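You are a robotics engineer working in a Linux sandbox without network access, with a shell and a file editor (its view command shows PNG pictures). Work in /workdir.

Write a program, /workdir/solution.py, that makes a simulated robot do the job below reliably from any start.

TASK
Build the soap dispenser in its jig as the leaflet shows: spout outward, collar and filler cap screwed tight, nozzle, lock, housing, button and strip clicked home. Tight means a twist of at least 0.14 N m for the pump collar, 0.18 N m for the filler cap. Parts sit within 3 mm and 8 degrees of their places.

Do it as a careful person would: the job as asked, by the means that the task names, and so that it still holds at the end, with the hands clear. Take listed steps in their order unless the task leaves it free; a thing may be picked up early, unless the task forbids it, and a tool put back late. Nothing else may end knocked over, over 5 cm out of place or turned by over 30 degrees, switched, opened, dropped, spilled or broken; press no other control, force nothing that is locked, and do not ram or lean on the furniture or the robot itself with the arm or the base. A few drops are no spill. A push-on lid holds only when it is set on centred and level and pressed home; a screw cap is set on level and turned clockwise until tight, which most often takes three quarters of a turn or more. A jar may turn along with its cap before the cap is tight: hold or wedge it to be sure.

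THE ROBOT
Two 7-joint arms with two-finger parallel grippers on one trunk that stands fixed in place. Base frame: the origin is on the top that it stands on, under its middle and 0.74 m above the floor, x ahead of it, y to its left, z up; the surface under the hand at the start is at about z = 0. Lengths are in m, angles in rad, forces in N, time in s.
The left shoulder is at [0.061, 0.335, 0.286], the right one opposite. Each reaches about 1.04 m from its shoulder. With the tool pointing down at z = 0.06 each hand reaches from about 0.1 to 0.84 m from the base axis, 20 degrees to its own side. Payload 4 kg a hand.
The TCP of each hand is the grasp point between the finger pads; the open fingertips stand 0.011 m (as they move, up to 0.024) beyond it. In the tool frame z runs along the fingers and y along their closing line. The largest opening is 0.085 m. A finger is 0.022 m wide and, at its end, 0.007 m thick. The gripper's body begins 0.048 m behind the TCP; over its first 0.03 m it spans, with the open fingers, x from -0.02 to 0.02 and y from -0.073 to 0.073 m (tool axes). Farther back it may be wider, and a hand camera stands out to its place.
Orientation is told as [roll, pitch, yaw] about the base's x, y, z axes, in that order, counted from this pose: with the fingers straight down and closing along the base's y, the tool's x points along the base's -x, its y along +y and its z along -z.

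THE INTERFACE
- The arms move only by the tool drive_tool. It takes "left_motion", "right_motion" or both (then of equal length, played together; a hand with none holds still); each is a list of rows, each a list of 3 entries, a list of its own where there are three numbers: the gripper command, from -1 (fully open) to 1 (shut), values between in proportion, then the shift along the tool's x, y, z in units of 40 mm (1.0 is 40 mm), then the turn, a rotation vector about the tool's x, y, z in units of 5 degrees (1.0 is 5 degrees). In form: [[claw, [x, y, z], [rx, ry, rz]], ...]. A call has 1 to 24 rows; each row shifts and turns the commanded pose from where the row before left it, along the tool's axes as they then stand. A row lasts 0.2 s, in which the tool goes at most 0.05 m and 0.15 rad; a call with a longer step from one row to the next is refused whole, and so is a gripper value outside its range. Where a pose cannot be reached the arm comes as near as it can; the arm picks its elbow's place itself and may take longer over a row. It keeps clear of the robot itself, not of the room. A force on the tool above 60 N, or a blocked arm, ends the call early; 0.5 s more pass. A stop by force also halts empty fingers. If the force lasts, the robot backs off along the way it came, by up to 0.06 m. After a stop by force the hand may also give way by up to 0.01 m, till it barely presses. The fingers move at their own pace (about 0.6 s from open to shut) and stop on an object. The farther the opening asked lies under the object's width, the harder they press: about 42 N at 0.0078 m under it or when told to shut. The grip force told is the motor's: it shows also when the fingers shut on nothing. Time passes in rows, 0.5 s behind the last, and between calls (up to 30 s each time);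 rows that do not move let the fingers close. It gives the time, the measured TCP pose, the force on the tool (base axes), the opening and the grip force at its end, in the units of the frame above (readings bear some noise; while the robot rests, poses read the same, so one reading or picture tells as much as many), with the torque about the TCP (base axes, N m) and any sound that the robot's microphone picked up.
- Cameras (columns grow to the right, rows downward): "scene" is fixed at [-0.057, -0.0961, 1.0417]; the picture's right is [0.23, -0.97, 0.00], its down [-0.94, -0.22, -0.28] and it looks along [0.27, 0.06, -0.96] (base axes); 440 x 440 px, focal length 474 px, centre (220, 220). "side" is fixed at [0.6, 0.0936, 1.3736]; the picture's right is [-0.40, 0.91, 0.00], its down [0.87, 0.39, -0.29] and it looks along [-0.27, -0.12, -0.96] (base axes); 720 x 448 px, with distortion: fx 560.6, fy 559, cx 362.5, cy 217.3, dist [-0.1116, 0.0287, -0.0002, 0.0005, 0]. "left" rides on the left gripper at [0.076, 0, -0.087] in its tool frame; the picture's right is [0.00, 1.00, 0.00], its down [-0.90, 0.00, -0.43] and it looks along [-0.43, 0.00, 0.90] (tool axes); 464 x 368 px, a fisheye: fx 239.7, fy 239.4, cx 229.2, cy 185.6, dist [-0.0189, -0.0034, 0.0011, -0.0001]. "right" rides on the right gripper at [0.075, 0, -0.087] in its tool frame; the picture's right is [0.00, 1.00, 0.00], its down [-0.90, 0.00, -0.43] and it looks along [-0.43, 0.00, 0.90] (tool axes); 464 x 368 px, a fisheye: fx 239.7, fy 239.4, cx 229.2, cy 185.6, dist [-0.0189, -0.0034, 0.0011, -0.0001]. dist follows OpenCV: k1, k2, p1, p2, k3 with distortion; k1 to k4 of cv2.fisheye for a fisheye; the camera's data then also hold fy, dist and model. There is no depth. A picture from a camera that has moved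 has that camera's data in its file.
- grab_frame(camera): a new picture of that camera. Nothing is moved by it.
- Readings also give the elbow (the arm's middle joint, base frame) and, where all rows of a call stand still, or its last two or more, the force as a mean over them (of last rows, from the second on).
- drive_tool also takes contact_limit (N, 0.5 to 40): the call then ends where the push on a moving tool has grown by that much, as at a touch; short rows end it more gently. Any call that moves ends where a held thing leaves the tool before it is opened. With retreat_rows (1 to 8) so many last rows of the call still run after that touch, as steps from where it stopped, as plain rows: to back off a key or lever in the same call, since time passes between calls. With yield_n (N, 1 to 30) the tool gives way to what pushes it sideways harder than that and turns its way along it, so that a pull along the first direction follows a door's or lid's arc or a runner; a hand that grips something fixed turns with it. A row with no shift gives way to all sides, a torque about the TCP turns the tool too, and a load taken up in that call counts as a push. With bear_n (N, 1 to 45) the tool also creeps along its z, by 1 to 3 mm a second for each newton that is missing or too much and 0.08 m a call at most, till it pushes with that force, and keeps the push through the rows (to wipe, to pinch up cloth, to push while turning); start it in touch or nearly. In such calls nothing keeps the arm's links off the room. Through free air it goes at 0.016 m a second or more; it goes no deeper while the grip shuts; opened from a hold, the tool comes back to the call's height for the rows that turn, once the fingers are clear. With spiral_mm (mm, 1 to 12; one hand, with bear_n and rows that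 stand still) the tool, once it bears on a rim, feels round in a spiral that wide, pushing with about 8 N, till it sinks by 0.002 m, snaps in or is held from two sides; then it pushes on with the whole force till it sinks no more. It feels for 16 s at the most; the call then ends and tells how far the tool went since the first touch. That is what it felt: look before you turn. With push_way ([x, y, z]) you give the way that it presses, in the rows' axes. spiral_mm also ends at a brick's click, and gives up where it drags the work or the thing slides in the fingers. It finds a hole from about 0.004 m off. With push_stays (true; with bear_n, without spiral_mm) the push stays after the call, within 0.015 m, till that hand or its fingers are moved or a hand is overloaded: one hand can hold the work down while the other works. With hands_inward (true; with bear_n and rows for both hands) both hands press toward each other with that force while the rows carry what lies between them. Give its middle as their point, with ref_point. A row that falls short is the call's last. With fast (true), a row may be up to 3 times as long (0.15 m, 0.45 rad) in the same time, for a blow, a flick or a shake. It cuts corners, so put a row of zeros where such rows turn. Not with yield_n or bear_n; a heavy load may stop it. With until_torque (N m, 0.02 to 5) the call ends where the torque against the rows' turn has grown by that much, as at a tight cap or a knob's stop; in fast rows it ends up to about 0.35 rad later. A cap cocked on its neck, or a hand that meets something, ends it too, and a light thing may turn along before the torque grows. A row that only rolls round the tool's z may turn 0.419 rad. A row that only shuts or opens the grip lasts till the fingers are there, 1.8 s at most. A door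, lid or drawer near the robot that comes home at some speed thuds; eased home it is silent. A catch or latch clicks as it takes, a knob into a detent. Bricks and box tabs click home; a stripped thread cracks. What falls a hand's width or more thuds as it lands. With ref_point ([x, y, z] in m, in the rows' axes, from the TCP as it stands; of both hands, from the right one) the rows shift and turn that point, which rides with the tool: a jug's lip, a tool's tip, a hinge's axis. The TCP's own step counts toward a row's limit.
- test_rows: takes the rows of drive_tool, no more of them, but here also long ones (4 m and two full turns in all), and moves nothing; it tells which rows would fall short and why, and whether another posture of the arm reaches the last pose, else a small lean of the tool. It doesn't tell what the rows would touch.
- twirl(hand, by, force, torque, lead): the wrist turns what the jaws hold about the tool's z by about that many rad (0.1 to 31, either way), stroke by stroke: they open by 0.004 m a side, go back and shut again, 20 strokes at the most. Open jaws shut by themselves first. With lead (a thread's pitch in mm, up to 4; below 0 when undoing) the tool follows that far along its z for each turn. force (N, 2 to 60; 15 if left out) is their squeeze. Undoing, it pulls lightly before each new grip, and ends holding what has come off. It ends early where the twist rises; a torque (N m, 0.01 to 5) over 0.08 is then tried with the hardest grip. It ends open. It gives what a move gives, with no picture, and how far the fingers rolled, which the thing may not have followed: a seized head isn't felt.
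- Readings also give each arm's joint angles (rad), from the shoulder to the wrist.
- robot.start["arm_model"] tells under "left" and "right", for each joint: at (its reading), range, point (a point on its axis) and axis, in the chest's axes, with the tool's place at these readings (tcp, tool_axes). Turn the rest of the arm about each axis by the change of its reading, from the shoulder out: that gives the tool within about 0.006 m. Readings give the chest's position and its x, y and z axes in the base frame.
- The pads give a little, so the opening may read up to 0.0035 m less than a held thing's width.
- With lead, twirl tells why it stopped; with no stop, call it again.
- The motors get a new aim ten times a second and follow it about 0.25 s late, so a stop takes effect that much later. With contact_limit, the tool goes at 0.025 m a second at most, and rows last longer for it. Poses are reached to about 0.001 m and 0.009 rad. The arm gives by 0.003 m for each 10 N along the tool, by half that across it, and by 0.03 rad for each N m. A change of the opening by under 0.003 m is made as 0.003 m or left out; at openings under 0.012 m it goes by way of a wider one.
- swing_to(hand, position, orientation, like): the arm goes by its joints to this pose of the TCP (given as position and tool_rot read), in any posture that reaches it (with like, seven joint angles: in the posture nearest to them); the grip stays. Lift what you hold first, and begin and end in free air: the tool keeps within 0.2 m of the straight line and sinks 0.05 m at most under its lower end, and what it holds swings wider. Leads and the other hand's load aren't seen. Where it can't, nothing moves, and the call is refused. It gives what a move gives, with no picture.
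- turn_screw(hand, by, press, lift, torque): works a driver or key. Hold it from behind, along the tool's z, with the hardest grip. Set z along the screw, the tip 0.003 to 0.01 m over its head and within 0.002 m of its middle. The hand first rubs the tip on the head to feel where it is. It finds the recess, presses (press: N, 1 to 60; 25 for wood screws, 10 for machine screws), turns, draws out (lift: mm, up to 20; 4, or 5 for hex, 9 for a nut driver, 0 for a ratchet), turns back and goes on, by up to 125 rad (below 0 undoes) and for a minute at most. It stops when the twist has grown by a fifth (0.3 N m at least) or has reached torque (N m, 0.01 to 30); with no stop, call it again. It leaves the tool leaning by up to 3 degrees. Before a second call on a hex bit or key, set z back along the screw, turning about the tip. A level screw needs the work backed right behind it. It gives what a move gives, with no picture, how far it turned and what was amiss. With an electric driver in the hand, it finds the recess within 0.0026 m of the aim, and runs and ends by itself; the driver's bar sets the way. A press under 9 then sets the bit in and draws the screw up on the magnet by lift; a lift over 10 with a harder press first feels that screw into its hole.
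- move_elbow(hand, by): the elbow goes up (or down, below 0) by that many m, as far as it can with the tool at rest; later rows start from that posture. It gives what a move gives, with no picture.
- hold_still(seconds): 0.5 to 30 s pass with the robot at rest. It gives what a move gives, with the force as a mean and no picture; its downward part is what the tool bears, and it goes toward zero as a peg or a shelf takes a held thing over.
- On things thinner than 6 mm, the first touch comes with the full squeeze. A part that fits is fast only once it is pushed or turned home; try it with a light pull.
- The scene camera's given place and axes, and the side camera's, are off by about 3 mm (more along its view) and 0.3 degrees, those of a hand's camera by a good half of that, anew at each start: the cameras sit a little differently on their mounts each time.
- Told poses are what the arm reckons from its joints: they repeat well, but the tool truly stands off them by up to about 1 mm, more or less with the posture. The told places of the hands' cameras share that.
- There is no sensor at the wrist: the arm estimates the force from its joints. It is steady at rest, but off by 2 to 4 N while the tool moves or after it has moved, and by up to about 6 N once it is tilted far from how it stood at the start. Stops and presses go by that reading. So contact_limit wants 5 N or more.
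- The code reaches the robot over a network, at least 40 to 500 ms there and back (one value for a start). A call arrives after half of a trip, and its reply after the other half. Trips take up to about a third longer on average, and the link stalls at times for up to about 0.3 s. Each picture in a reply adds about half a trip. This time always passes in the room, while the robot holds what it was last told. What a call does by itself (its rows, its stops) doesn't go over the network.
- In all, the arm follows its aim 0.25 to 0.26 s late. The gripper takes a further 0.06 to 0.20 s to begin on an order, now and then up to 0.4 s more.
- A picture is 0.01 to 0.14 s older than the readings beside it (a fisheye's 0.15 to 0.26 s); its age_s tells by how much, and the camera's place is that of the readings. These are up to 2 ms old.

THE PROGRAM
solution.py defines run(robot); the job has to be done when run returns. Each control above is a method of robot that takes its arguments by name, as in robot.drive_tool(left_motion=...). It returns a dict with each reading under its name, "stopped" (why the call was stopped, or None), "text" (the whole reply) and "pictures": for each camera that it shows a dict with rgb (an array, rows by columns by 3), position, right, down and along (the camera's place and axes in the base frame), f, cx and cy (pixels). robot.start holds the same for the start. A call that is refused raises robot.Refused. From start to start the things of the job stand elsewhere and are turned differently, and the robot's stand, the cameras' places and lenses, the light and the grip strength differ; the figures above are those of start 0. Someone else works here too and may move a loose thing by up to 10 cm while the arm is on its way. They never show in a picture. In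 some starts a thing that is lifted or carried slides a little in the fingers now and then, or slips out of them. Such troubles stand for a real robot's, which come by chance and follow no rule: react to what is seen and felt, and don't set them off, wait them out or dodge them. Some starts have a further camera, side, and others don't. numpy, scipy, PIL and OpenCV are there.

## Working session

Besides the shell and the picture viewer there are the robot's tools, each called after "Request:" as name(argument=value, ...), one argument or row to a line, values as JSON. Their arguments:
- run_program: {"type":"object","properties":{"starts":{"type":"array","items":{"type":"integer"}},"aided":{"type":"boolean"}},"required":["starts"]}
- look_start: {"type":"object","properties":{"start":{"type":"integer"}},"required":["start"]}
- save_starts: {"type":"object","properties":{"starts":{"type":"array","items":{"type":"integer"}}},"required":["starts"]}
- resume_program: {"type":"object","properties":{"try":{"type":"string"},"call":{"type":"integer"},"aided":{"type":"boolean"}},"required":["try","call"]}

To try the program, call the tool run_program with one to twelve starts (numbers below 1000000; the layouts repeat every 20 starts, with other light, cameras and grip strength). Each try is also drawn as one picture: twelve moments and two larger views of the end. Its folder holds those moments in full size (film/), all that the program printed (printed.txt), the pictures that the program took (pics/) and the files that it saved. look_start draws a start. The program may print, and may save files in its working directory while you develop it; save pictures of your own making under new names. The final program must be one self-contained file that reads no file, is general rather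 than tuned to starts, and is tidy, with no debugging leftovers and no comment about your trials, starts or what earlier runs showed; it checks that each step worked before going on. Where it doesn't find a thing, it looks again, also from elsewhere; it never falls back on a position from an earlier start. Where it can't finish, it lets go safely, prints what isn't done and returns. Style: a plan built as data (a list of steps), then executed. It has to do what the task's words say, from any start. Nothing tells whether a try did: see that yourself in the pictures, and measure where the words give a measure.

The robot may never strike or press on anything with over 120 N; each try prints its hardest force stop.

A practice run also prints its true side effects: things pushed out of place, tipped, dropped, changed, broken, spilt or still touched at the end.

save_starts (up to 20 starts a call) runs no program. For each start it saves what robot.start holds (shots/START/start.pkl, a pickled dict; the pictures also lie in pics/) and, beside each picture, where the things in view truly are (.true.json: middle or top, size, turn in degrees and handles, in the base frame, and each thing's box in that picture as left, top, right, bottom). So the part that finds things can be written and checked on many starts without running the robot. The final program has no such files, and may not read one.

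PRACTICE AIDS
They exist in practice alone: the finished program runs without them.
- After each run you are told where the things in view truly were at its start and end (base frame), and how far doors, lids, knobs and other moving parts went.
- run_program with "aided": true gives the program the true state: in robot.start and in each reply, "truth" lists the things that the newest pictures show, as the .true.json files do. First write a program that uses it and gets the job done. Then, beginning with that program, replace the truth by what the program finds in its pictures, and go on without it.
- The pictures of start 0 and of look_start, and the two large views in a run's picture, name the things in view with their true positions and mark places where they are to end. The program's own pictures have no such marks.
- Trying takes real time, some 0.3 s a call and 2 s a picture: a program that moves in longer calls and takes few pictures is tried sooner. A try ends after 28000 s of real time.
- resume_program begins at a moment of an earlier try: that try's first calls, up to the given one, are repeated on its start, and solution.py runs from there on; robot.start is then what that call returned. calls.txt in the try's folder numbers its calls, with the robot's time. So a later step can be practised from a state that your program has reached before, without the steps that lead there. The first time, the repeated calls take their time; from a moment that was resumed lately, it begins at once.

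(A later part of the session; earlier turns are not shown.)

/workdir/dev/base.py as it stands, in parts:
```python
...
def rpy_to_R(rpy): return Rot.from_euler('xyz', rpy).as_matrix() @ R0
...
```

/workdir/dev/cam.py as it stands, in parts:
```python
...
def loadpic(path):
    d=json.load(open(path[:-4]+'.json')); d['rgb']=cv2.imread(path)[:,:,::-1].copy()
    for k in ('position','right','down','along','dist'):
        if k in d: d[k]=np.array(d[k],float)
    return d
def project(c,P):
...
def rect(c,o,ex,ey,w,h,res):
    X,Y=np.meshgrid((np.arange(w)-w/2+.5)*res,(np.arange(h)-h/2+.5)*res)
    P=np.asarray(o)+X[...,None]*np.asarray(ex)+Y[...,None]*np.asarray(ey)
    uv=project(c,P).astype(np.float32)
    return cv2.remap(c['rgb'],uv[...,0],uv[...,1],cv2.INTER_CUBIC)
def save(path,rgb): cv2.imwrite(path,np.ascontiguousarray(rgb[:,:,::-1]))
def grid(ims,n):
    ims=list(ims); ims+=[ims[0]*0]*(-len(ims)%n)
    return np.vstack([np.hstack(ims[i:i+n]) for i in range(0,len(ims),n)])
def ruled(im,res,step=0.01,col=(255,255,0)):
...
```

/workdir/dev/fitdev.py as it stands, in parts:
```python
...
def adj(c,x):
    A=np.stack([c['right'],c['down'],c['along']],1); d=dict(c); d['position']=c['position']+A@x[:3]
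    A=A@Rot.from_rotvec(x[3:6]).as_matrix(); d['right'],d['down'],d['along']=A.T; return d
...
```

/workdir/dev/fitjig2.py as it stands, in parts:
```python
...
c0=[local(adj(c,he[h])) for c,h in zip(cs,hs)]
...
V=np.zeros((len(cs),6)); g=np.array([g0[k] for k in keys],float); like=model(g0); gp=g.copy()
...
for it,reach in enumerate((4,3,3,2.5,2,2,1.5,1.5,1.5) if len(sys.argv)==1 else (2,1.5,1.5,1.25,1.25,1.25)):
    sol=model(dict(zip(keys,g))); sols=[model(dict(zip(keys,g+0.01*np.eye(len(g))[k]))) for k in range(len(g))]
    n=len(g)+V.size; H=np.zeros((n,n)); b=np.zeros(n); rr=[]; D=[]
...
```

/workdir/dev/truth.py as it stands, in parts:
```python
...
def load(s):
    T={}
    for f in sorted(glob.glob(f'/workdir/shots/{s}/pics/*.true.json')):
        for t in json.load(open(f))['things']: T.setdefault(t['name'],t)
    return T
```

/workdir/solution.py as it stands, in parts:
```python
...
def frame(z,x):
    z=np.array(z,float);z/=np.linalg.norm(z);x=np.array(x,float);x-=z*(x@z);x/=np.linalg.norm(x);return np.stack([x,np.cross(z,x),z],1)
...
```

View /tmp/a.png

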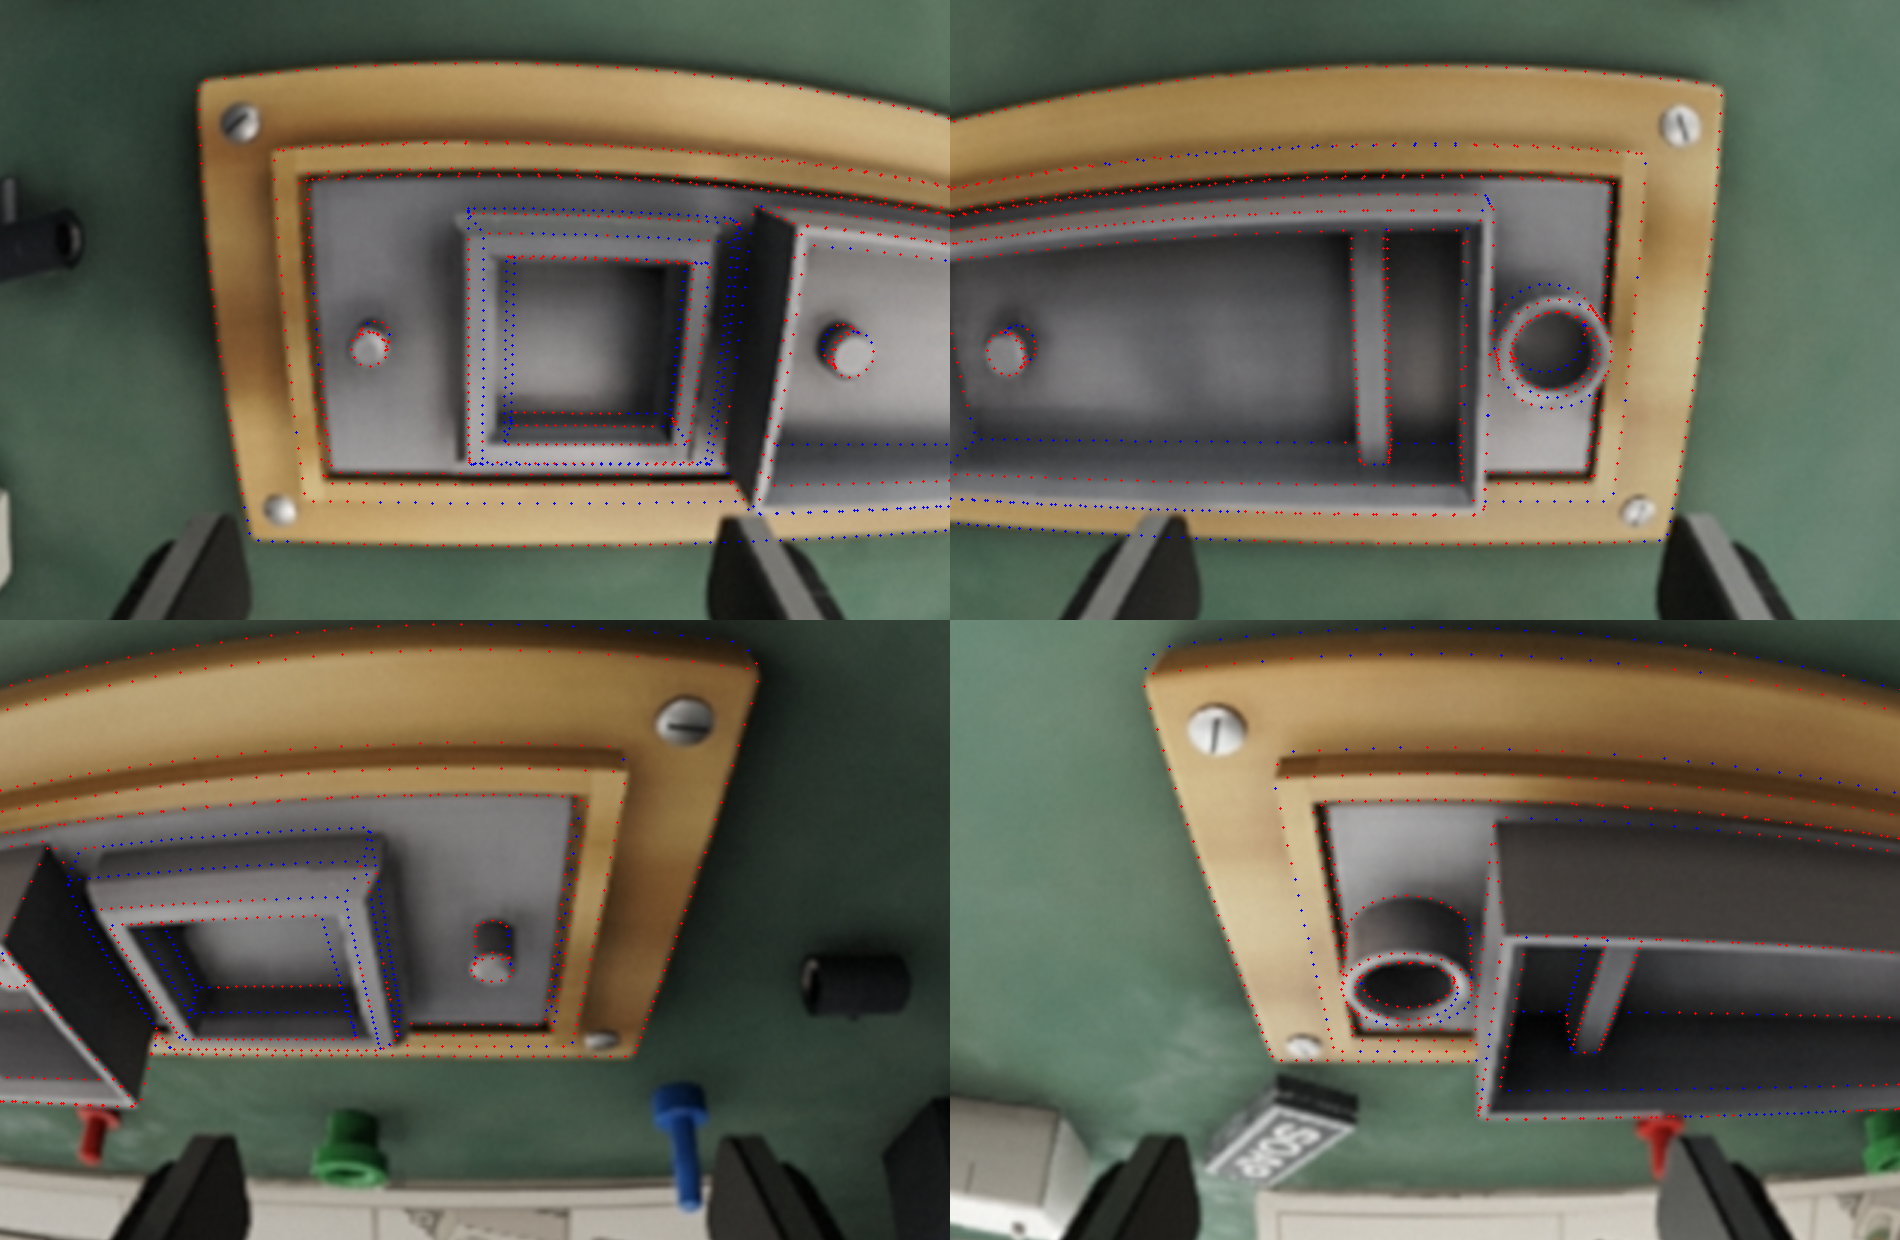

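```bash
cd /workdir; cat > dev/avg.py <<'E'
import sys,glob,pickle; sys.path.insert(0,'/workdir/dev')
from fitdev import *
fs=sorted(f for f in glob.glob('runs/006_start18/pics/*.png') if not '/000' in f)
cs=[loadpic(f) for f in fs]; hs=[0 if 'left' in f else 1 for f in fs]
x1=pickle.load(open('/tmp/jig1.pkl','rb')); he=x1[:12].reshape(2,6); J=x1[12:16]; V=np.load('/tmp/V.npy')
Rj=Rot.from_rotvec([0,0,J[3]]).as_matrix()
def local(c):
    d=dict(c); d['position']=(c['position']-J[:3])@Rj
    for k in ('right','down','along'): d[k]=c[k]@Rj
    return d
C=[adj(local(adj(c,he[h])),v) for c,h,v in zip(cs,hs,V)]
def avg(y,z,w,h,res):
    S=0;n=0
    for c in C:
        uv=project(c,[0,y,z]); d=c['position']-[0,y,z]
        if 40<uv[0]<420 and 30<uv[1]<200 and np.linalg.norm(d)<0.19 and d[2]/np.linalg.norm(d)>0.7: S=S+rect(c,[0,y,z],[0,1,0],[1,0,0],w,h,res).astype(float); n+=1
    a=S/n; return np.clip((a-30)*1.7,0,255).astype(np.uint8)
if __name__=='__main__':
    save('/tmp/a.png',grid([ruled(avg(y,z,900,560,0.000125),0.000125,0.005) for y,z in ((0.08,0.0218),(0.07,0.025),(0.0,0.020),(0.0,0.0362),(-0.10,0.0252),(-0.10,0.0362))],2))
E
python3 dev/avg.py
```

```text
(no output)
```

View /tmp/a.png

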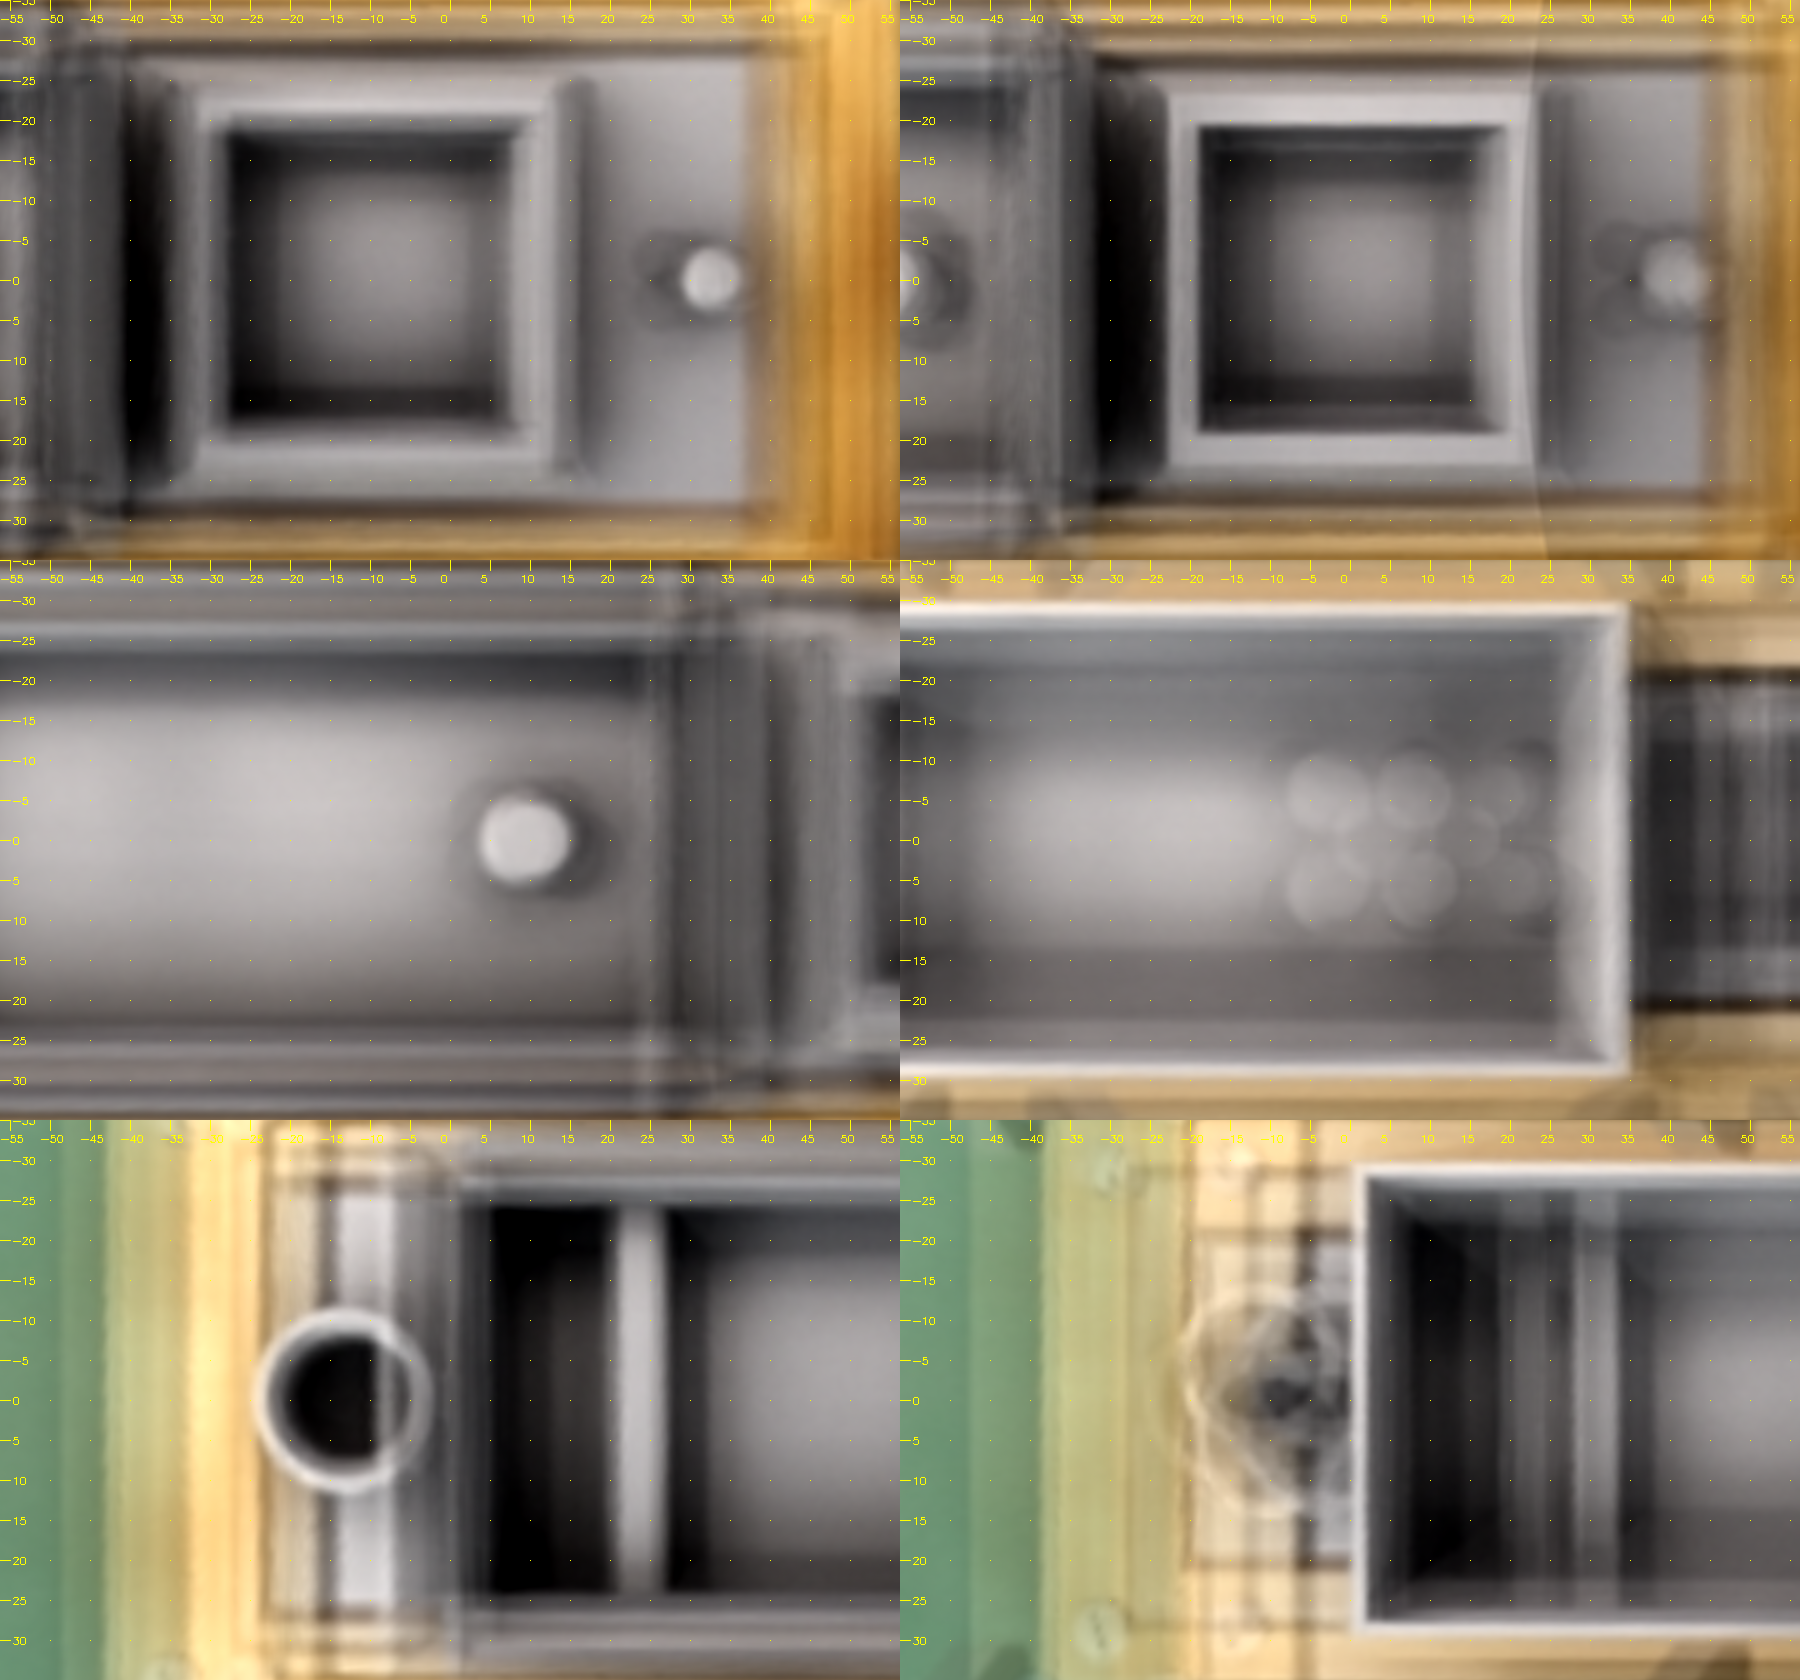

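```bash
cd /workdir; python3 - <<'E'
import pickle
g=pickle.load(open('/tmp/g.pkl','rb')); g.update(sy=70,si=19.4,st=23.3,sb=17.3,so=26,tc=27.9,to=29.8,ty=-32.35,ti=25.4,nr=3.9,nt=3.1,nz=22,qr=5.7,qt=4.9,qz=20.5,ry=-76.2,rz=24,tcz=30,sz2=19,sz3=20)
pickle.dump(g,open('/tmp/g.pkl','wb'))
E
cat >> dev/fitjig2.py <<'E'
for i,(c,l) in enumerate(zip(cs,log)):
    R=rpy_to_R(l['rot']); ca=adj(c0[i],V[i]); A=np.stack([c['right'],c['down'],c['along']],1); A0=np.stack([c0[i]['right'],c0[i]['down'],c0[i]['along']],1)
    tcp=np.array([0,0.046,0.111])
    print(hs[i],np.round(R.T@(c['position']-l['p'])*1000,1),np.round(Rot.from_matrix(R.T@A).as_euler('zyx')*1000),'dp',np.round(A0@(V[i,:3]+np.cross(V[i,3:],tcp))*1000,1),'dr',np.round(A0@V[i,3:]*1000,1),np.round(l['q'],1))
E
sed -i 's/sols=\[model/sols=[model/' dev/fitjig2.py; python3 dev/fitjig2.py 1
```

```text
2 0.3490787744522091
1.5 0.28020070865749797
1.5 0.2692706435918859
1.25 0.24966604160727268
1.25 0.2488347215112229
1.25 0.2483546866569526
{'bx': 56.02, 'by': 150.08, 'bz': 8.18, 'fi': 34.73, 'fo': 39.73, 'fz': 14.53, 'pz': 12.8, 'ty': -32.35, 'tl': 37.63, 'to': 29.68, 'ti': 25.48, 'tc': 27.89, 'tz': 36.09, 'tcz': 31.61, 'sy': 70.33, 'so': 25.96, 'st': 23.2, 'si': 19.25, 'sb': 17.44, 'sz': 24.93, 'sz2': 18.54, 'sz3': 20.49, 'ly': -113.4, 'lo': 11.39, 'li': 8.13, 'lc': 8.92, 'lz': 25.26, 'ny': 112.8, 'nr': 3.46, 'nt': 3.44, 'nz': 21.81, 'qy': 9.66, 'qr': 5.58, 'qt': 4.97, 'qz': 20.83, 'ry': -77.12, 'rw': 3.03, 'rz': 22.84}
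0 [ 75.8   0.5 -88.8] [ 1.569e+03 -4.460e+02  1.000e+00] dp [0.8 0.5 0.7] dr [-0.2 -1.3  1.2] [ 0.8  0.5 -0.   1.8  0.   0.9  2.4]
0 [ 74.9   0.4 -88.9] [1570. -445.    2.] dp [0.4 0.1 0.4] dr [ 0.1 -0.  -0.8] [ 0.8  0.5 -0.   1.8  0.   0.9  1.6]
0 [ 75.    0.5 -88.9] [ 1.57e+03 -4.44e+02  1.00e+00] dp [0.6 0.3 0.5] dr [ 1.1 -0.4  0.3] [ 0.8  0.5 -0.   1.8  0.   0.9  0.8]
0 [ 74.7   0.1 -88.9] [ 1.571e+03 -4.430e+02  1.000e+00] dp [ 0.3 -0.2  0.5] dr [0.8 0.1 1.3] [ 0.8  0.5  0.   1.8 -0.   0.9  0. ]
0 [ 75.1  -0.2 -88.9] [1571. -444.   -3.] dp [ 0.4 -0.2  0.4] dr [0.7 0.5 0.3] [ 0.8  0.5  0.   1.8 -0.   0.9 -0.8]
0 [ 74.8  -0.5 -88.9] [1570. -444.   -3.] dp [ 1.2 -0.1  0.3] dr [ 0.7 -0.3 -0. ] [ 0.8  0.5  0.   1.8 -0.   0.9 -1.5]
0 [ 75.4  -0.3 -88.8] [1569. -447.   -3.] dp [1.1 0.1 0.2] dr [ 0.9 -0.6 -0.2] [ 0.8  0.5  0.   1.8 -0.   0.9 -2.3]
0 [ 74.7  -0.6 -88.8] [ 1.571e+03 -4.440e+02 -1.000e+00] dp [ 0.9 -0.4 -0.3] dr [2.2 0.6 0.1] [ 0.6  0.5 -0.   2.2  0.   0.5 -0.7]
0 [ 74.7  -0.3 -89.2] [ 1.57e+03 -4.44e+02 -1.00e+00] dp [ 0.9 -0.6 -0. ] dr [ 1.8  0.7 -0.6] [ 0.8  0.6  0.   2.  -0.   0.6 -0.8]
0 [ 74.9  -0.2 -89. ] [1571. -443.   -2.] dp [0.5 0.3 0.7] dr [ 2.5  0.7 -0. ] [ 1.   0.7  0.   1.7 -0.   0.7 -0.9]
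0 [ 74.8   0.6 -88.3] [1571. -444.    2.] dp [0.4 0.3 0.1] dr [ 0.5  0.1 -0.6] [ 0.9  0.7 -0.   1.7  0.   0.7  0.7]
0 [ 74.9  -0.  -89.1] [1569. -444.   -0.] dp [-0.1 -0.4 -0.5] dr [-0.6  0.4 -1.1] [ 0.7  0.6 -0.   2.   0.   0.6  0.8]
0 [ 75.    0.2 -88.8] [1570. -444.   -0.] dp [ 0.3  0.4 -0.1] dr [-0.2 -0.  -1. ] [ 0.5  0.5 -0.1  2.1  0.1  0.5  1. ]
0 [ 75.8   0.2 -88.7] [ 1.569e+03 -4.460e+02 -1.000e+00] dp [ 0.2  0.8 -0.3] dr [ 1.2  0.7 -0.9] [ 0.5  0.6 -0.   2.   0.   0.6  2.5]
0 [ 75.6   0.1 -88.8] [1572. -446.    4.] dp [0.8 0.4 0.6] dr [ 0.4 -0.8  0.2] [ 0.7  0.7 -0.   1.8  0.   0.7  2.4]
0 [ 75.1   0.3 -89. ] [ 1.569e+03 -4.460e+02  1.000e+00] dp [0.1 0.2 0.2] dr [ 0.7 -0.4 -1.4] [ 0.8  0.8 -0.   1.6  0.   0.8  2.3]
0 [ 74.5   0.3 -88.7] [1570. -448.    0.] dp [0.2 0.6 0. ] dr [ 0.7  0.2 -0.1] [ 0.4  0.8 -0.7  2.5  1.9  1.   0.3]
0 [ 74.1   0.5 -88.8] [ 1.569e+03 -4.460e+02 -1.000e+00] dp [-0.1  0.5 -1. ] dr [ 1.3  1.1 -0. ] [ 0.5  0.8 -0.7  2.4  1.8  1.   0.4]
0 [ 74.4   0.4 -88.8] [1569. -446.    0.] dp [ 0.2  1.2 -0.7] dr [ 0.1  0.6 -1.3] [ 0.6  0.8 -0.7  2.3  1.7  1.   0.5]
0 [ 74.1   0.2 -88.6] [1569. -446.    0.] dp [-0.4  0.2 -1.2] dr [ 0.7  1.  -0.4] [ 0.8  0.9 -0.7  1.9  1.5  1.1  0.7]
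0 [ 74.2  -0.4 -88.9] [ 1.572e+03 -4.450e+02 -1.000e+00] dp [ 0.7  0.6 -0.7] dr [ 0.3  0.2 -4.7] [ 0.   0.6 -0.1  2.3 -1.3  0.6 -0.4]
1 [ 74.1   0.2 -87.1] [1570. -447.    0.] dp [-0.9  0.7  0.7] dr [-3.2  2.1  3.1] [ 0.8  0.6 -0.   1.7  0.   0.9  2.3]
1 [ 74.5   1.  -87.4] [ 1.57e+03 -4.47e+02 -1.00e+00] dp [-0.1  0.3  0. ] dr [-2.1  1.7  0.3] [ 0.8  0.6 -0.   1.7  0.   0.9  1.5]
1 [ 75.4   1.2 -87.5] [ 1.57e+03 -4.46e+02 -1.00e+00] dp [ 0.3 -0.2  0.3] dr [-0.3  0.8  0.1] [ 0.9  0.5 -0.   1.7 -0.   0.9  0.7]
1 [ 75.9   0.3 -87.4] [1569. -445.   -3.] dp [ 0.2 -1.1  0.3] dr [1.7 1.5 0.7] [ 0.9  0.5 -0.   1.7  0.   0.9 -0.1]
1 [ 76.1  -0.5 -87.1] [1571. -444.   -2.] dp [-0.4 -1.4  0.4] dr [0.9 0.1 1.8] [ 0.9  0.5  0.   1.7 -0.   0.9 -0.9]
1 [ 75.3  -1.2 -87.4] [ 1.57e+03 -4.43e+02 -1.00e+00] dp [-1.3 -2.3 -0.1] dr [0.6 0.7 1.2] [ 0.9  0.5  0.   1.7 -0.   0.9 -1.6]
1 [ 74.8  -1.  -87.2] [ 1.57e+03 -4.44e+02  1.00e+00] dp [-1.7 -0.9  0.4] dr [-1.1  0.7 -0.5] [ 0.9  0.5  0.   1.7 -0.   0.9 -2.4]
1 [ 75.8  -0.4 -87.8] [1569. -444.   -2.] dp [-0.6 -0.6 -1.3] dr [0.4 0.6 0.9] [ 1.   0.8  0.   1.5  0.   0.8 -1. ]
1 [ 76.3  -0.8 -87.7] [1570. -443.   -2.] dp [ 0.  -1.9 -0.5] dr [1.4 0.4 1.5] [ 0.9  0.7 -0.   1.8  0.   0.7 -0.9]
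1 [ 76.1  -0.2 -87.3] [1570. -443.   -2.] dp [-1.5 -0.2 -0.4] dr [0.3 0.5 1.2] [ 0.8  0.6 -0.   2.   0.   0.5 -0.8]
1 [ 75.4   0.9 -87.5] [ 1.571e+03 -4.470e+02 -1.000e+00] dp [ 0.6 -1.  -0.1] dr [-1.3  0.7  0.7] [ 0.6  0.6 -0.   2.   0.   0.6  0.9]
1 [ 75.6   0.8 -87.6] [ 1.569e+03 -4.450e+02 -1.000e+00] dp [ 0.5 -0.7 -0.1] dr [0.3 1.1 0.9] [ 0.8  0.7 -0.   1.8  0.   0.7  0.7]
1 [ 75.4   1.4 -87.7] [1570. -446.   -2.] dp [-0.  -0.2  0. ] dr [-0.2  1.2  1.4] [ 0.9  0.8 -0.   1.6  0.   0.8  0.6]
1 [ 74.    0.7 -87.3] [ 1.571e+03 -4.470e+02  1.000e+00] dp [-0.2 -0.   1.1] dr [ 0.5 -0.1  0.3] [ 0.9  0.8 -0.   1.4  0.   0.9  2.2]
1 [ 73.6   0.6 -87.4] [1570. -446.    2.] dp [-0.9  1.6 -0.9] dr [-3.9  1.   1. ] [ 0.8  0.7 -0.   1.7  0.   0.7  2.3]
1 [ 73.8   0.4 -87.6] [1570. -446.    2.] dp [-0.5  0.8 -0.8] dr [-3.4  0.7  0.4] [ 0.6  0.6 -0.   1.9  0.   0.6  2.4]
```

```bash
cd /workdir; cat > /tmp/an.py <<'E'
import sys; sys.path.insert(0,'/workdir/dev')
from avg import *; from base import rpy_to_R
from scipy.optimize import least_squares
np.set_printoptions(suppress=True,linewidth=150)
log=json.load(open('runs/006_start18/log.json'))
ax=lambda c:np.stack([c['right'],c['down'],c['along']],1)
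tcp=np.array([0,0.030,0.112])
for h in (0,1):
  I=[i for i in range(len(C)) if hs[i]==h]
  for mode in 'AB':
    def told(i):
        if mode=='A': return cs[i]['position'],ax(cs[i])
        R=rpy_to_R(log[i]['rot']); return np.array(log[i]['p'])+R@[0.075,0,-0.088],R@Rot.from_euler('zyx',[np.pi/2,-0.445,0]).as_matrix()
    def res(x):
        o=[]
        for i in I:
            p,A=told(i); p=p+A@x[:3]; A=A@Rot.from_rotvec(x[3:6]).as_matrix(); Q=Rot.from_rotvec(x[9:12]).as_matrix()
            o.append(np.r_[p+A@tcp-(Q@(C[i]['position']+ax(C[i])@tcp)+J[:3]+x[6:9]),Rot.from_matrix(A@(Q@ax(C[i])).T).as_rotvec()*0.2])
        return np.ravel(o)*1000
    r=least_squares(res,np.zeros(12),x_scale=1e-3); print(h,mode,np.round(r.x*1000,1),np.round(r.fun.reshape(-1,6).std(0)*[1,1,1,5,5,5],2))
    if h==1: print(np.round(r.fun.reshape(-1,6)[:,:3].T,1))
E
python3 /tmp/an.py
```

```text
0 A [ 1.6  1.6 -3.2 -0.7  2.1  1.7 -0.6 -0.2  1.1 -0.6 -0.2 -2.4] [0.25 0.3  0.46 0.67 0.65 1.15]
0 B [ 1.7  1.1 -2.3 -0.6  2.   1.9 -0.5 -0.3 -0.7  0.6  1.1 -3.2] [0.24 0.38 0.43 1.08 1.03 1.31]
1 A [ -1.7 -17.1  36.1  -2.6   7.5   6.6   0.8   0.4 -39.4   0.3  -0.5  -0.9] [0.36 0.59 0.61 1.08 0.74 0.78]
[[ 0.1  0.1 -0.1 -0.1 -0.2  0.   0.2  0.1 -0.6  0.8 -0.4 -0.1  0.6 -0.4  0.2 -0.4]
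 [-0.1 -0.  -0.1  0.1  0.1  1.1  0.4 -1.   0.5 -1.2  0.6  0.3 -0.2  0.5 -0.9 -0.1]
 [-0.8 -0.1 -0.4 -0.3 -0.5  0.  -0.4  1.2  0.4  0.4  0.1  0.1 -0.1 -1.2  0.9  0.7]]
1 B [ -1.7 -15.   31.9  -2.5   8.1   5.6  -0.6   0.2 -34.2   1.4   0.8  -0.5] [0.36 0.54 0.55 1.22 0.71 0.98]
[[ 0.1 -0.1 -0.2 -0.2 -0.1 -0.   0.3  0.5 -0.8  0.7 -0.2  0.3  0.4 -0.3 -0.  -0.4]
 [ 0.1  0.  -0.1  0.3  0.   1.   0.6 -0.8  0.1 -0.9  0.7 -0.  -0.2  0.3 -1.1 -0. ]
 [-0.6 -0.2 -0.5 -0.2 -0.1  0.2 -0.2  0.8  0.3  0.7 -0.  -0.  -0.6 -1.2  0.8  0.6]]
```

```bash
cd /workdir
mkdir -p src; cat > src/a_geometry.py <<'E'
"""Builds the soap dispenser in its jig, in the order of the leaflet."""
from dataclasses import dataclass, field
from itertools import product

import cv2
import numpy as np
from scipy.spatial.transform import Rotation

MM = 0.001
DEG = np.pi / 180
UP = np.array([0.0, 0.0, 1.0])
DOWN_FRAME = np.diag([-1.0, 1.0, -1.0])


class Trouble(Exception):
    """A step did not work out."""


# ---------------------------------------------------------------- geometry

def rot_x(a):
    c, s = np.cos(a), np.sin(a)
    return np.array([[1.0, 0, 0], [0, c, -s], [0, s, c]])


def rot_y(a):
    c, s = np.cos(a), np.sin(a)
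    return np.array([[c, 0, s], [0, 1.0, 0], [-s, 0, c]])


def rot_z(a):
    c, s = np.cos(a), np.sin(a)
    return np.array([[c, -s, 0], [s, c, 0], [0, 0, 1.0]])


def rot_about(vector):
    return cv2.Rodrigues(np.asarray(vector, float))[0]


def turn_vector(matrix):
    return Rotation.from_matrix(matrix).as_rotvec()


def wrap(angle, period=2 * np.pi):
    return (angle + period / 2) % period - period / 2


def length(v):
    return np.linalg.norm(v, axis=-1)


def unit(v):
    return v / (length(v)[..., None] + 1e-12)


class Pose:
    """A rigid frame; poses compose with @, and calling one maps points out of it."""

    def __init__(self, p=(0, 0, 0), R=None):
        self.p = np.array(p, float)
        self.R = np.eye(3) if R is None else np.array(R, float)

    def __matmul__(self, other):
        return Pose(self(other.p), self.R @ other.R)

    def __call__(self, points):
        return np.asarray(points, float) @ self.R.T + self.p

    def inv(self):
        return Pose(-self.p @ self.R, self.R.T)

    def moved(self, shift):
        return Pose(self.p + shift, self.R)

    def raised(self, height):
        return self.moved(UP * height)

    def towards(self, other, share):
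        turn = rot_about(turn_vector(self.R.T @ other.R) * share)
        return Pose(self.p + (other.p - self.p) * share, self.R @ turn)

    @property
    def yaw(self):
        return np.arctan2(-self.R[0, 1], self.R[1, 1])


def pointing_down(yaw, lean=0.0):
    """Tool axes for fingers that point down, leant about their closing line."""
    return rot_z(yaw) @ rot_y(lean) @ DOWN_FRAME


E
cat > src/b_arm.py <<'E'
# ---------------------------------------------------------------- the arms and the room

SIDES = {"left": 1.0, "right": -1.0}
SHOULDER = np.array([0.06, 0.33, 0.2857])
UPPER_ARM, FOREARM, HAND = 0.4209, 0.3145, 0.3095
JOINT_LOW = np.array([-3.05, -2.19, -3.05, 0.25, -3.05, -2.04, -3.05])
JOINT_HIGH = np.array([3.05, 2.19, 3.05, 2.53, 3.05, 2.04, 3.05])
JOINT_MARGIN = np.array([0.2, 0.2, 0.2, 0.04, 0.2, 0.1, 0.2])
FULL_OPENING = 0.085


def other_hand(hand):
    return "left" if hand == "right" else "right"


def forward(hand, q):
    """The tool's pose and the places of shoulder, elbow and wrist. The arms are mirror images."""
    mirror = np.diag([1, SIDES[hand], 1])
    upper = rot_z(-q[0]) @ rot_y(q[1])
    fore = upper @ rot_z(q[2]) @ rot_y(q[3])
    elbow = SHOULDER + upper[:, 2] * UPPER_ARM + upper[:, 1] * 0.0118 - fore[:, 1] * 0.0128
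    wrist = elbow + fore[:, 2] * FOREARM
    tool = fore @ rot_z(q[4]) @ rot_y(q[5]) @ rot_z(q[6] + np.pi)
    return (Pose(mirror @ (wrist + tool[:, 2] * HAND), mirror @ tool @ mirror),
            np.array([SHOULDER, elbow, wrist]) @ mirror)


def inverse(hand, pose, swivel):
    """Joint angles for a pose, with the elbow swung outward by swivel; None if out of range."""
    mirror = np.diag([1, SIDES[hand], 1])
    tool = mirror @ pose.R @ mirror
    reach = mirror @ pose.p - tool[:, 2] * HAND - SHOULDER
    span = length(reach)
    bend = (span ** 2 - UPPER_ARM ** 2 - FOREARM ** 2) / (2 * UPPER_ARM * FOREARM)
    if abs(bend) > 1:
        return None
    way = reach / span
    out = unit(np.array([-way[1], way[0], 0]))
    over = unit(UP - way * way[2])
    along = (UPPER_ARM ** 2 - FOREARM ** 2 + span ** 2) / (2 * span)
    elbow = way * along + np.sqrt(UPPER_ARM ** 2 - along ** 2) * (over * np.cos(swivel) + out * np.sin(swivel))
    sign = 1.0 if elbow[:2] @ way[:2] >= 0 else -1.0
    q1, q2 = -np.arctan2(sign * elbow[1], sign * elbow[0]), sign * np.arccos(elbow[2] / UPPER_ARM)
    upper = rot_z(-q1) @ rot_y(q2)
    fore = upper.T @ (reach - elbow)
    q3, q4 = np.arctan2(fore[1], fore[0]), np.arccos(bend)
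    wrist = (upper @ rot_z(q3) @ rot_y(q4)).T @ tool
    sign = 1.0 if wrist[0, 2] > -abs(wrist[1, 2]) else -1.0
    q5, q6 = np.arctan2(sign * wrist[1, 2], sign * wrist[0, 2]), sign * np.arccos(np.clip(wrist[2, 2], -1, 1))
    roll = (rot_z(q5) @ rot_y(q6)).T @ wrist
    q = np.array([q1, q2, q3, q4, q5, q6, wrap(np.arctan2(roll[1, 0], roll[0, 0]) - np.pi)])
    return q if np.all((q > JOINT_LOW + JOINT_MARGIN) & (q < JOINT_HIGH - JOINT_MARGIN)) else None


def tip_depth(opening):
    """How far the fingertips stand beyond the TCP."""
    return 0.011 + 0.05715 * (np.sqrt(1 - (opening / 0.1143 - 0.103) ** 2) - 0.767)


def lattice(x, y, z, gap):
    axes = [np.linspace(a, b, max(2, int(np.ceil((b - a) / gap)) + 1)) for a, b in (x, y, z)]
    return np.stack(np.meshgrid(*axes), -1).reshape(-1, 3)


def hand_shape(opening):
    """Points on the fingers, and on the rest of the hand, in the tool frame."""
    y, tip = opening / 2, tip_depth(opening)
    finger = np.vstack([lattice((-0.011, 0.011), (y, y + 0.007), (tip - 0.038, tip), 0.008),
                        lattice((-0.007, 0.007), (y + 0.012, y + 0.013), (tip - 0.038, tip - 0.007), 0.008)])
    link = np.vstack([lattice((-0.018, 0.018), (y, y + 0.031), (tip - 0.056, tip - 0.044), 0.016),
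                      lattice((-0.02, 0.02), (0.0, 0.072), (-0.095, -0.062), 0.02)])
    body = np.vstack([link, link * [1, -1, 1],
                      lattice((-0.056, 0.04), (-0.036, 0.036), (-0.16, -0.085), 0.026),
                      lattice((0.06, 0.09), (-0.02, 0.02), (-0.115, -0.086), 0.02),
                      lattice((0.09, 0.1), (-0.02, 0.02), (-0.115, -0.1), 0.02),
                      lattice((0.04, 0.088), (-0.046, 0.046), (-0.2, -0.157), 0.031),
                      lattice((-0.04, 0.04), (-0.04, 0.04), (-0.34, -0.19), 0.04)])
    return np.vstack([finger, finger * [1, -1, 1]]), body


def limb_points(joints):
    shares = np.linspace(0, 1, 7)[:, None]
    return np.vstack([joints[0] + shares[2:] * (joints[1] - joints[0]),
                      joints[1] + shares * (joints[2] - joints[1])])


@dataclass
class Block:
    """An obstacle: a box whose upright edges may be rounded."""
    pose: Pose
    half: tuple
    radius: float = 0.0


def upright_block(x, y, z, radius=0.0):
    low, high = np.array([x, y, z], float).T
    return Block(Pose((low + high) / 2), (high - low) / 2, radius)


ROBOT_BLOCKS = [upright_block((-0.053, 0.053), (-0.053, 0.053), (0, 0.085), 0.053),
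                upright_block((-0.12, 0.072), (-0.032, 0.032), (0.075, 0.13)),
                upright_block((-0.2, 0.022), (-0.03, 0.03), (0.1, 1.2)),
                upright_block((0.01, 0.11), (0.28, 0.38), (0, 0.34), 0.05),
                upright_block((0.01, 0.11), (-0.38, -0.28), (0, 0.34), 0.05)]


class Room:
    """Distances to a set of blocks."""

    def __init__(self, blocks):
        self.centres = np.array([b.pose.p for b in blocks])
        self.axes = np.array([b.pose.R for b in blocks])
        self.radii = np.array([b.radius for b in blocks])
        self.cores = np.array([b.half for b in blocks]) - self.radii[:, None] * [1, 1, 0]

    def gap(self, points):
        q = np.abs((points[None] - self.centres[:, None]) @ self.axes) - self.cores[:, None]
        side = (np.hypot(np.maximum(q[..., 0], 0), np.maximum(q[..., 1], 0))
                + np.minimum(np.maximum(q[..., 0], q[..., 1]), 0) - self.radii[:, None])
        return (np.hypot(np.maximum(side, 0), np.maximum(q[..., 2], 0))
                + np.minimum(np.maximum(side, q[..., 2]), 0)).min()

    def posture(self, hand, poses):
        """The elbow's swivel and the first pose's joint angles, if one arm posture serves all poses."""
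        for swivel in (0.0, 0.35, -0.35, 0.7, -0.7):
            qs = [inverse(hand, pose, swivel) for pose in poses]
            if any(q is None for q in qs) or np.ptp(qs, axis=0).max() > 1.2:
                continue
            if all(self.gap(limb_points(forward(hand, q)[1])) > 0.075 for q in qs):
                return swivel, qs[0]
        return None


E
cat > src/c_drive.py <<'E'
# ---------------------------------------------------------------- driving

STILL = [0.0, 0.0, 0.0]


class Arm:
    """One arm: keeps its commanded pose and turns poses into rows."""

    def __init__(self, rig, hand):
        self.rig, self.hand = rig, hand
        self.claw = -1.0
        self.aim = self.pose

    def reading(self, name):
        return self.rig.readings[f"{self.hand}_{name}"]

    @property
    def pose(self):
        turn = Rotation.from_euler("xyz", self.reading("tool_rot")).as_matrix()
        return Pose(self.reading("position"), turn @ DOWN_FRAME)

    @property
    def joints(self):
        return np.array(self.reading("joint angles"))

    @property
    def width(self):
        return self.reading("width")

    @property
    def force(self):
        return np.array(self.reading("wrist_force"))

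    def rows(self, start, goal, step, turn_step=0.12):
        turn = turn_vector(start.R.T @ goal.R)
        n = max(1, int(np.ceil(max(length(goal.p - start.p) / step, length(turn) / turn_step))))
        shift = (goal.p - start.p) / n
        return [[self.claw, ((start.R @ rot_about(turn * i / n)).T @ shift / 0.04).tolist(),
                 (turn / n / (5 * DEG)).tolist()] for i in range(n)]

    def idle_rows(self, count):
        return [[self.claw, STILL, STILL] for _ in range(count)]

    def drive(self, rows, **options):
        for first in range(0, len(rows), 24):
            reply = self.rig.call("drive_tool", **{f"{self.hand}_motion": rows[first:first + 24]}, **options)
            if reply["stopped"]:
                break
        return reply

    def line(self, goal, step=0.03, **options):
        """Goes straight to a pose; returns why it stopped early, if it did."""
        reply = self.drive(self.rows(self.aim, goal, step), **options)
        strayed = length(self.pose.p - goal.p) > 0.006 or length(turn_vector(self.pose.R.T @ goal.R)) > 0.04
        self.aim = self.pose if reply["stopped"] or strayed else goal
        return reply["stopped"] or ("fell short" if strayed else None)

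    def go(self, goal, step=0.03):
        """Goes straight to a pose through free air."""
        stop = self.line(goal, step)
        if stop:
            raise Trouble(f"the {self.hand} hand did not get through: {stop}")

    def in_reach(self, goal):
        rows = self.rows(self.aim, goal, 0.05, 0.15)
        return "every row is in reach" in self.rig.robot.test_rows(**{f"{self.hand}_motion": rows})["text"]

    def swing(self, goal, joints):
        angles = Rotation.from_matrix(goal.R @ DOWN_FRAME).as_euler("xyz")
        reply = self.rig.call("swing_to", hand=self.hand, position=goal.p.tolist(),
                              orientation=angles.tolist(), like=joints.tolist())
        self.aim = self.pose if reply["stopped"] else goal
        if reply["stopped"]:
            raise Trouble(f"the {self.hand} arm was stopped on its way: {reply['stopped']}")

    def jaws(self, opening):
        self.claw = float(np.clip(1 - 2 * opening / FULL_OPENING, -1, 1))
        self.drive(self.idle_rows(1))


class Rig:
    """The robot with its newest readings."""

    def __init__(self, robot):
        self.robot = robot
        self.readings = dict(robot.start)
        self.arms = {hand: Arm(self, hand) for hand in SIDES}

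    def call(self, control, **arguments):
        try:
            reply = getattr(self.robot, control)(**arguments)
        except self.robot.Refused as refusal:
            raise Trouble(f"{control} was refused: {refusal}") from None
        self.readings.update(reply)
        return reply


E
cat > dev/aid.py <<'E'
import json, time
LOG=open('log.txt','a')
def log(*a):
    print(*[np.round(x,4) if isinstance(x,np.ndarray) else (round(x,4) if isinstance(x,float) else x) for x in a],file=LOG,flush=True)
def extra(reply):
    return ' | '.join(l for l in reply['text'].split('\n') if not l.startswith(('t:','left_','right_','chest','left joints','right joints')))
class Aid:
    def __init__(s,robot):
        s.rig=Rig(robot); s.robot=robot; s.T={}; s.see(robot.start); s.arms=s.rig.arms; s.n=0
        orig=s.rig.call
        def call(control,**k):
            r=orig(control,**k); s.see(r); e=extra(r)
            if e: log('   >',control,r.get('t'),e)
            return r
        s.rig.call=call
    def see(s,r):
        for t in r.get('truth',[]): s.T[t['name']]=t
    def snap(s,h):
        g=s.robot.grab_frame(camera=h); s.see(g); return g['pictures'][h]
    def room(s,skip=(),hand=None):
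        B=list(ROBOT_BLOCKS); J=s.J
        for n,t in s.T.items():
            if n in skip: continue
            c=np.array(t['centre']); h=np.array(t['size'])/2
            if n=='leaflet':
                P=Pose(c*[1,1,0],rot_z((t['yaw']+90)*DEG))@Pose([-0.097,0,0],rot_y(-56*DEG))@Pose([0.16,0,-0.05])
                B.append(Block(P,(0.165,0.212,0.052)))
            elif t['tilt']>45: B.append(Block(Pose(c),(0.02,0.02,0.01),0.02))
            else: B.append(Block(Pose(c,rot_z(t['yaw']*DEG)),h,h[1] if abs(h[0]-h[1])<0.003 and n not in('pump body','pump housing') else 0))
        B+=[upright_block((J[0]-.056,J[0]+.056),(J[1]-.15,J[1]+.15),(0,0.016)),upright_block((-1,2),(J[1]+0.61,2),(0,2)),upright_block((J[0]+0.375,2),(-2,2),(0,2))]
        return Room(B)
    def travel(s,h,pose,q,z=0.13):
        a=s.arms[h]
        if a.aim.p[2]<z-0.01: a.go(a.aim.raised(z-a.aim.p[2]))
        a.swing(pose,q)
    def park(s,h):
        P=Pose([0.37,SIDES[h]*0.38,0.3],pointing_down(SIDES[h]*1.57)); s.travel(h,P,inverse(h,P,0))
E
cat > dev/e5.py <<'E'
GR={'pump body':(0.034,0.012,90),'check valve':(0.007,0.012,0),'pump spring':(0.016,0.012,0),'blue piston':(0.007,0.028,0),'tank seal':(0.024,0.004,0),'soap tank':(0.05,0.028,180),'filler sieve':(0.024,0.015,0),'pump collar':(0.033,0.005,0),'pump housing':(0.058,0.03,90),'push button':(0.044,0.006,0),'filler cap':(0.036,0.008,0),'front strip':(0.028,0.004,180)}
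def run(robot):
    s=Aid(robot); s.J=np.array([0.366,0.03,0])
    for h in SIDES: s.park(h)
    for n,(w,z,sym) in GR.items():
        t=s.T[n]; c=np.array(t['centre']); room=s.room((n,)); best=None; op=min(w+0.022,0.085)
        F,B=hand_shape(op)
        for h in SIDES:
            for yaw in (np.arange(0,360,15) if not sym else t['yaw']+np.arange(0,360,sym)):
                P=Pose([c[0],c[1],z+tip_depth(w)],pointing_down(yaw*DEG)); po=room.posture(h,[P.raised(0.12),P])
                if po is None: continue
                sc=min(room.gap(P(F)),room.gap(P(B)),0.02)-abs(po[1][6])*0.001+SIDES[h]*c[1]*0.05
                if best is None or sc>best[0]: best=(sc,h,P,po[1])
        if best is None: log(n,'no grasp'); continue
        sc,h,P,q=best; a=s.arms[h]; o=s.arms[other_hand(h)]; sg=SIDES[h]
        s.travel(h,P.raised(0.12),q); a.jaws(op); a.go(P); s.snap(h); a.jaws(w-0.002 if n in('tank seal','pump spring') else 0); log(n,h,sc,'width',a.width,a.reading('gripper_force'))
        a.go(P.raised(0.12)); s.snap(h)
        S=Pose([0.33,sg*0.05,0.27],pointing_down(sg*np.pi/2)); s.travel(h,S,inverse(h,S,0))
        tg=S.p-UP*(tip_depth(w)+z-c[2]); d=0.15 if w>0.045 else 0.118
        for k,up in enumerate((0,38)):
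            v=rot_x(sg*up*DEG)@[0,sg,0]   # view direction
            zt=rot_x(-sg*12*DEG)@v; xt=-unit(UP-zt*zt[2]); R=np.stack([xt,np.cross(zt,xt),zt],1)
            V=Pose(tg-v*d-R@[0.076,0,-0.087],R)
            if k==0:
                V0=V.moved([0,-sg*0.1,0]); po=[inverse(o.hand,V0,sw) for sw in (0,0.4,-0.4,0.8)]; po=[x for x in po if x is not None]
                o.swing(V0,po[0])
            st=o.line(V); s.snap(o.hand); log('  view',st,a.pose.p,a.width)
        o.line(V0); s.park(o.hand)
        s.travel(h,P.raised(0.12),q); a.go(P.raised(0.0005)); a.jaws(op); a.go(P.raised(0.12)); s.park(h)
E
cat src/a_geometry.py src/b_arm.py src/c_drive.py dev/aid.py dev/e5.py > solution.py
```

```text
(no output)
```

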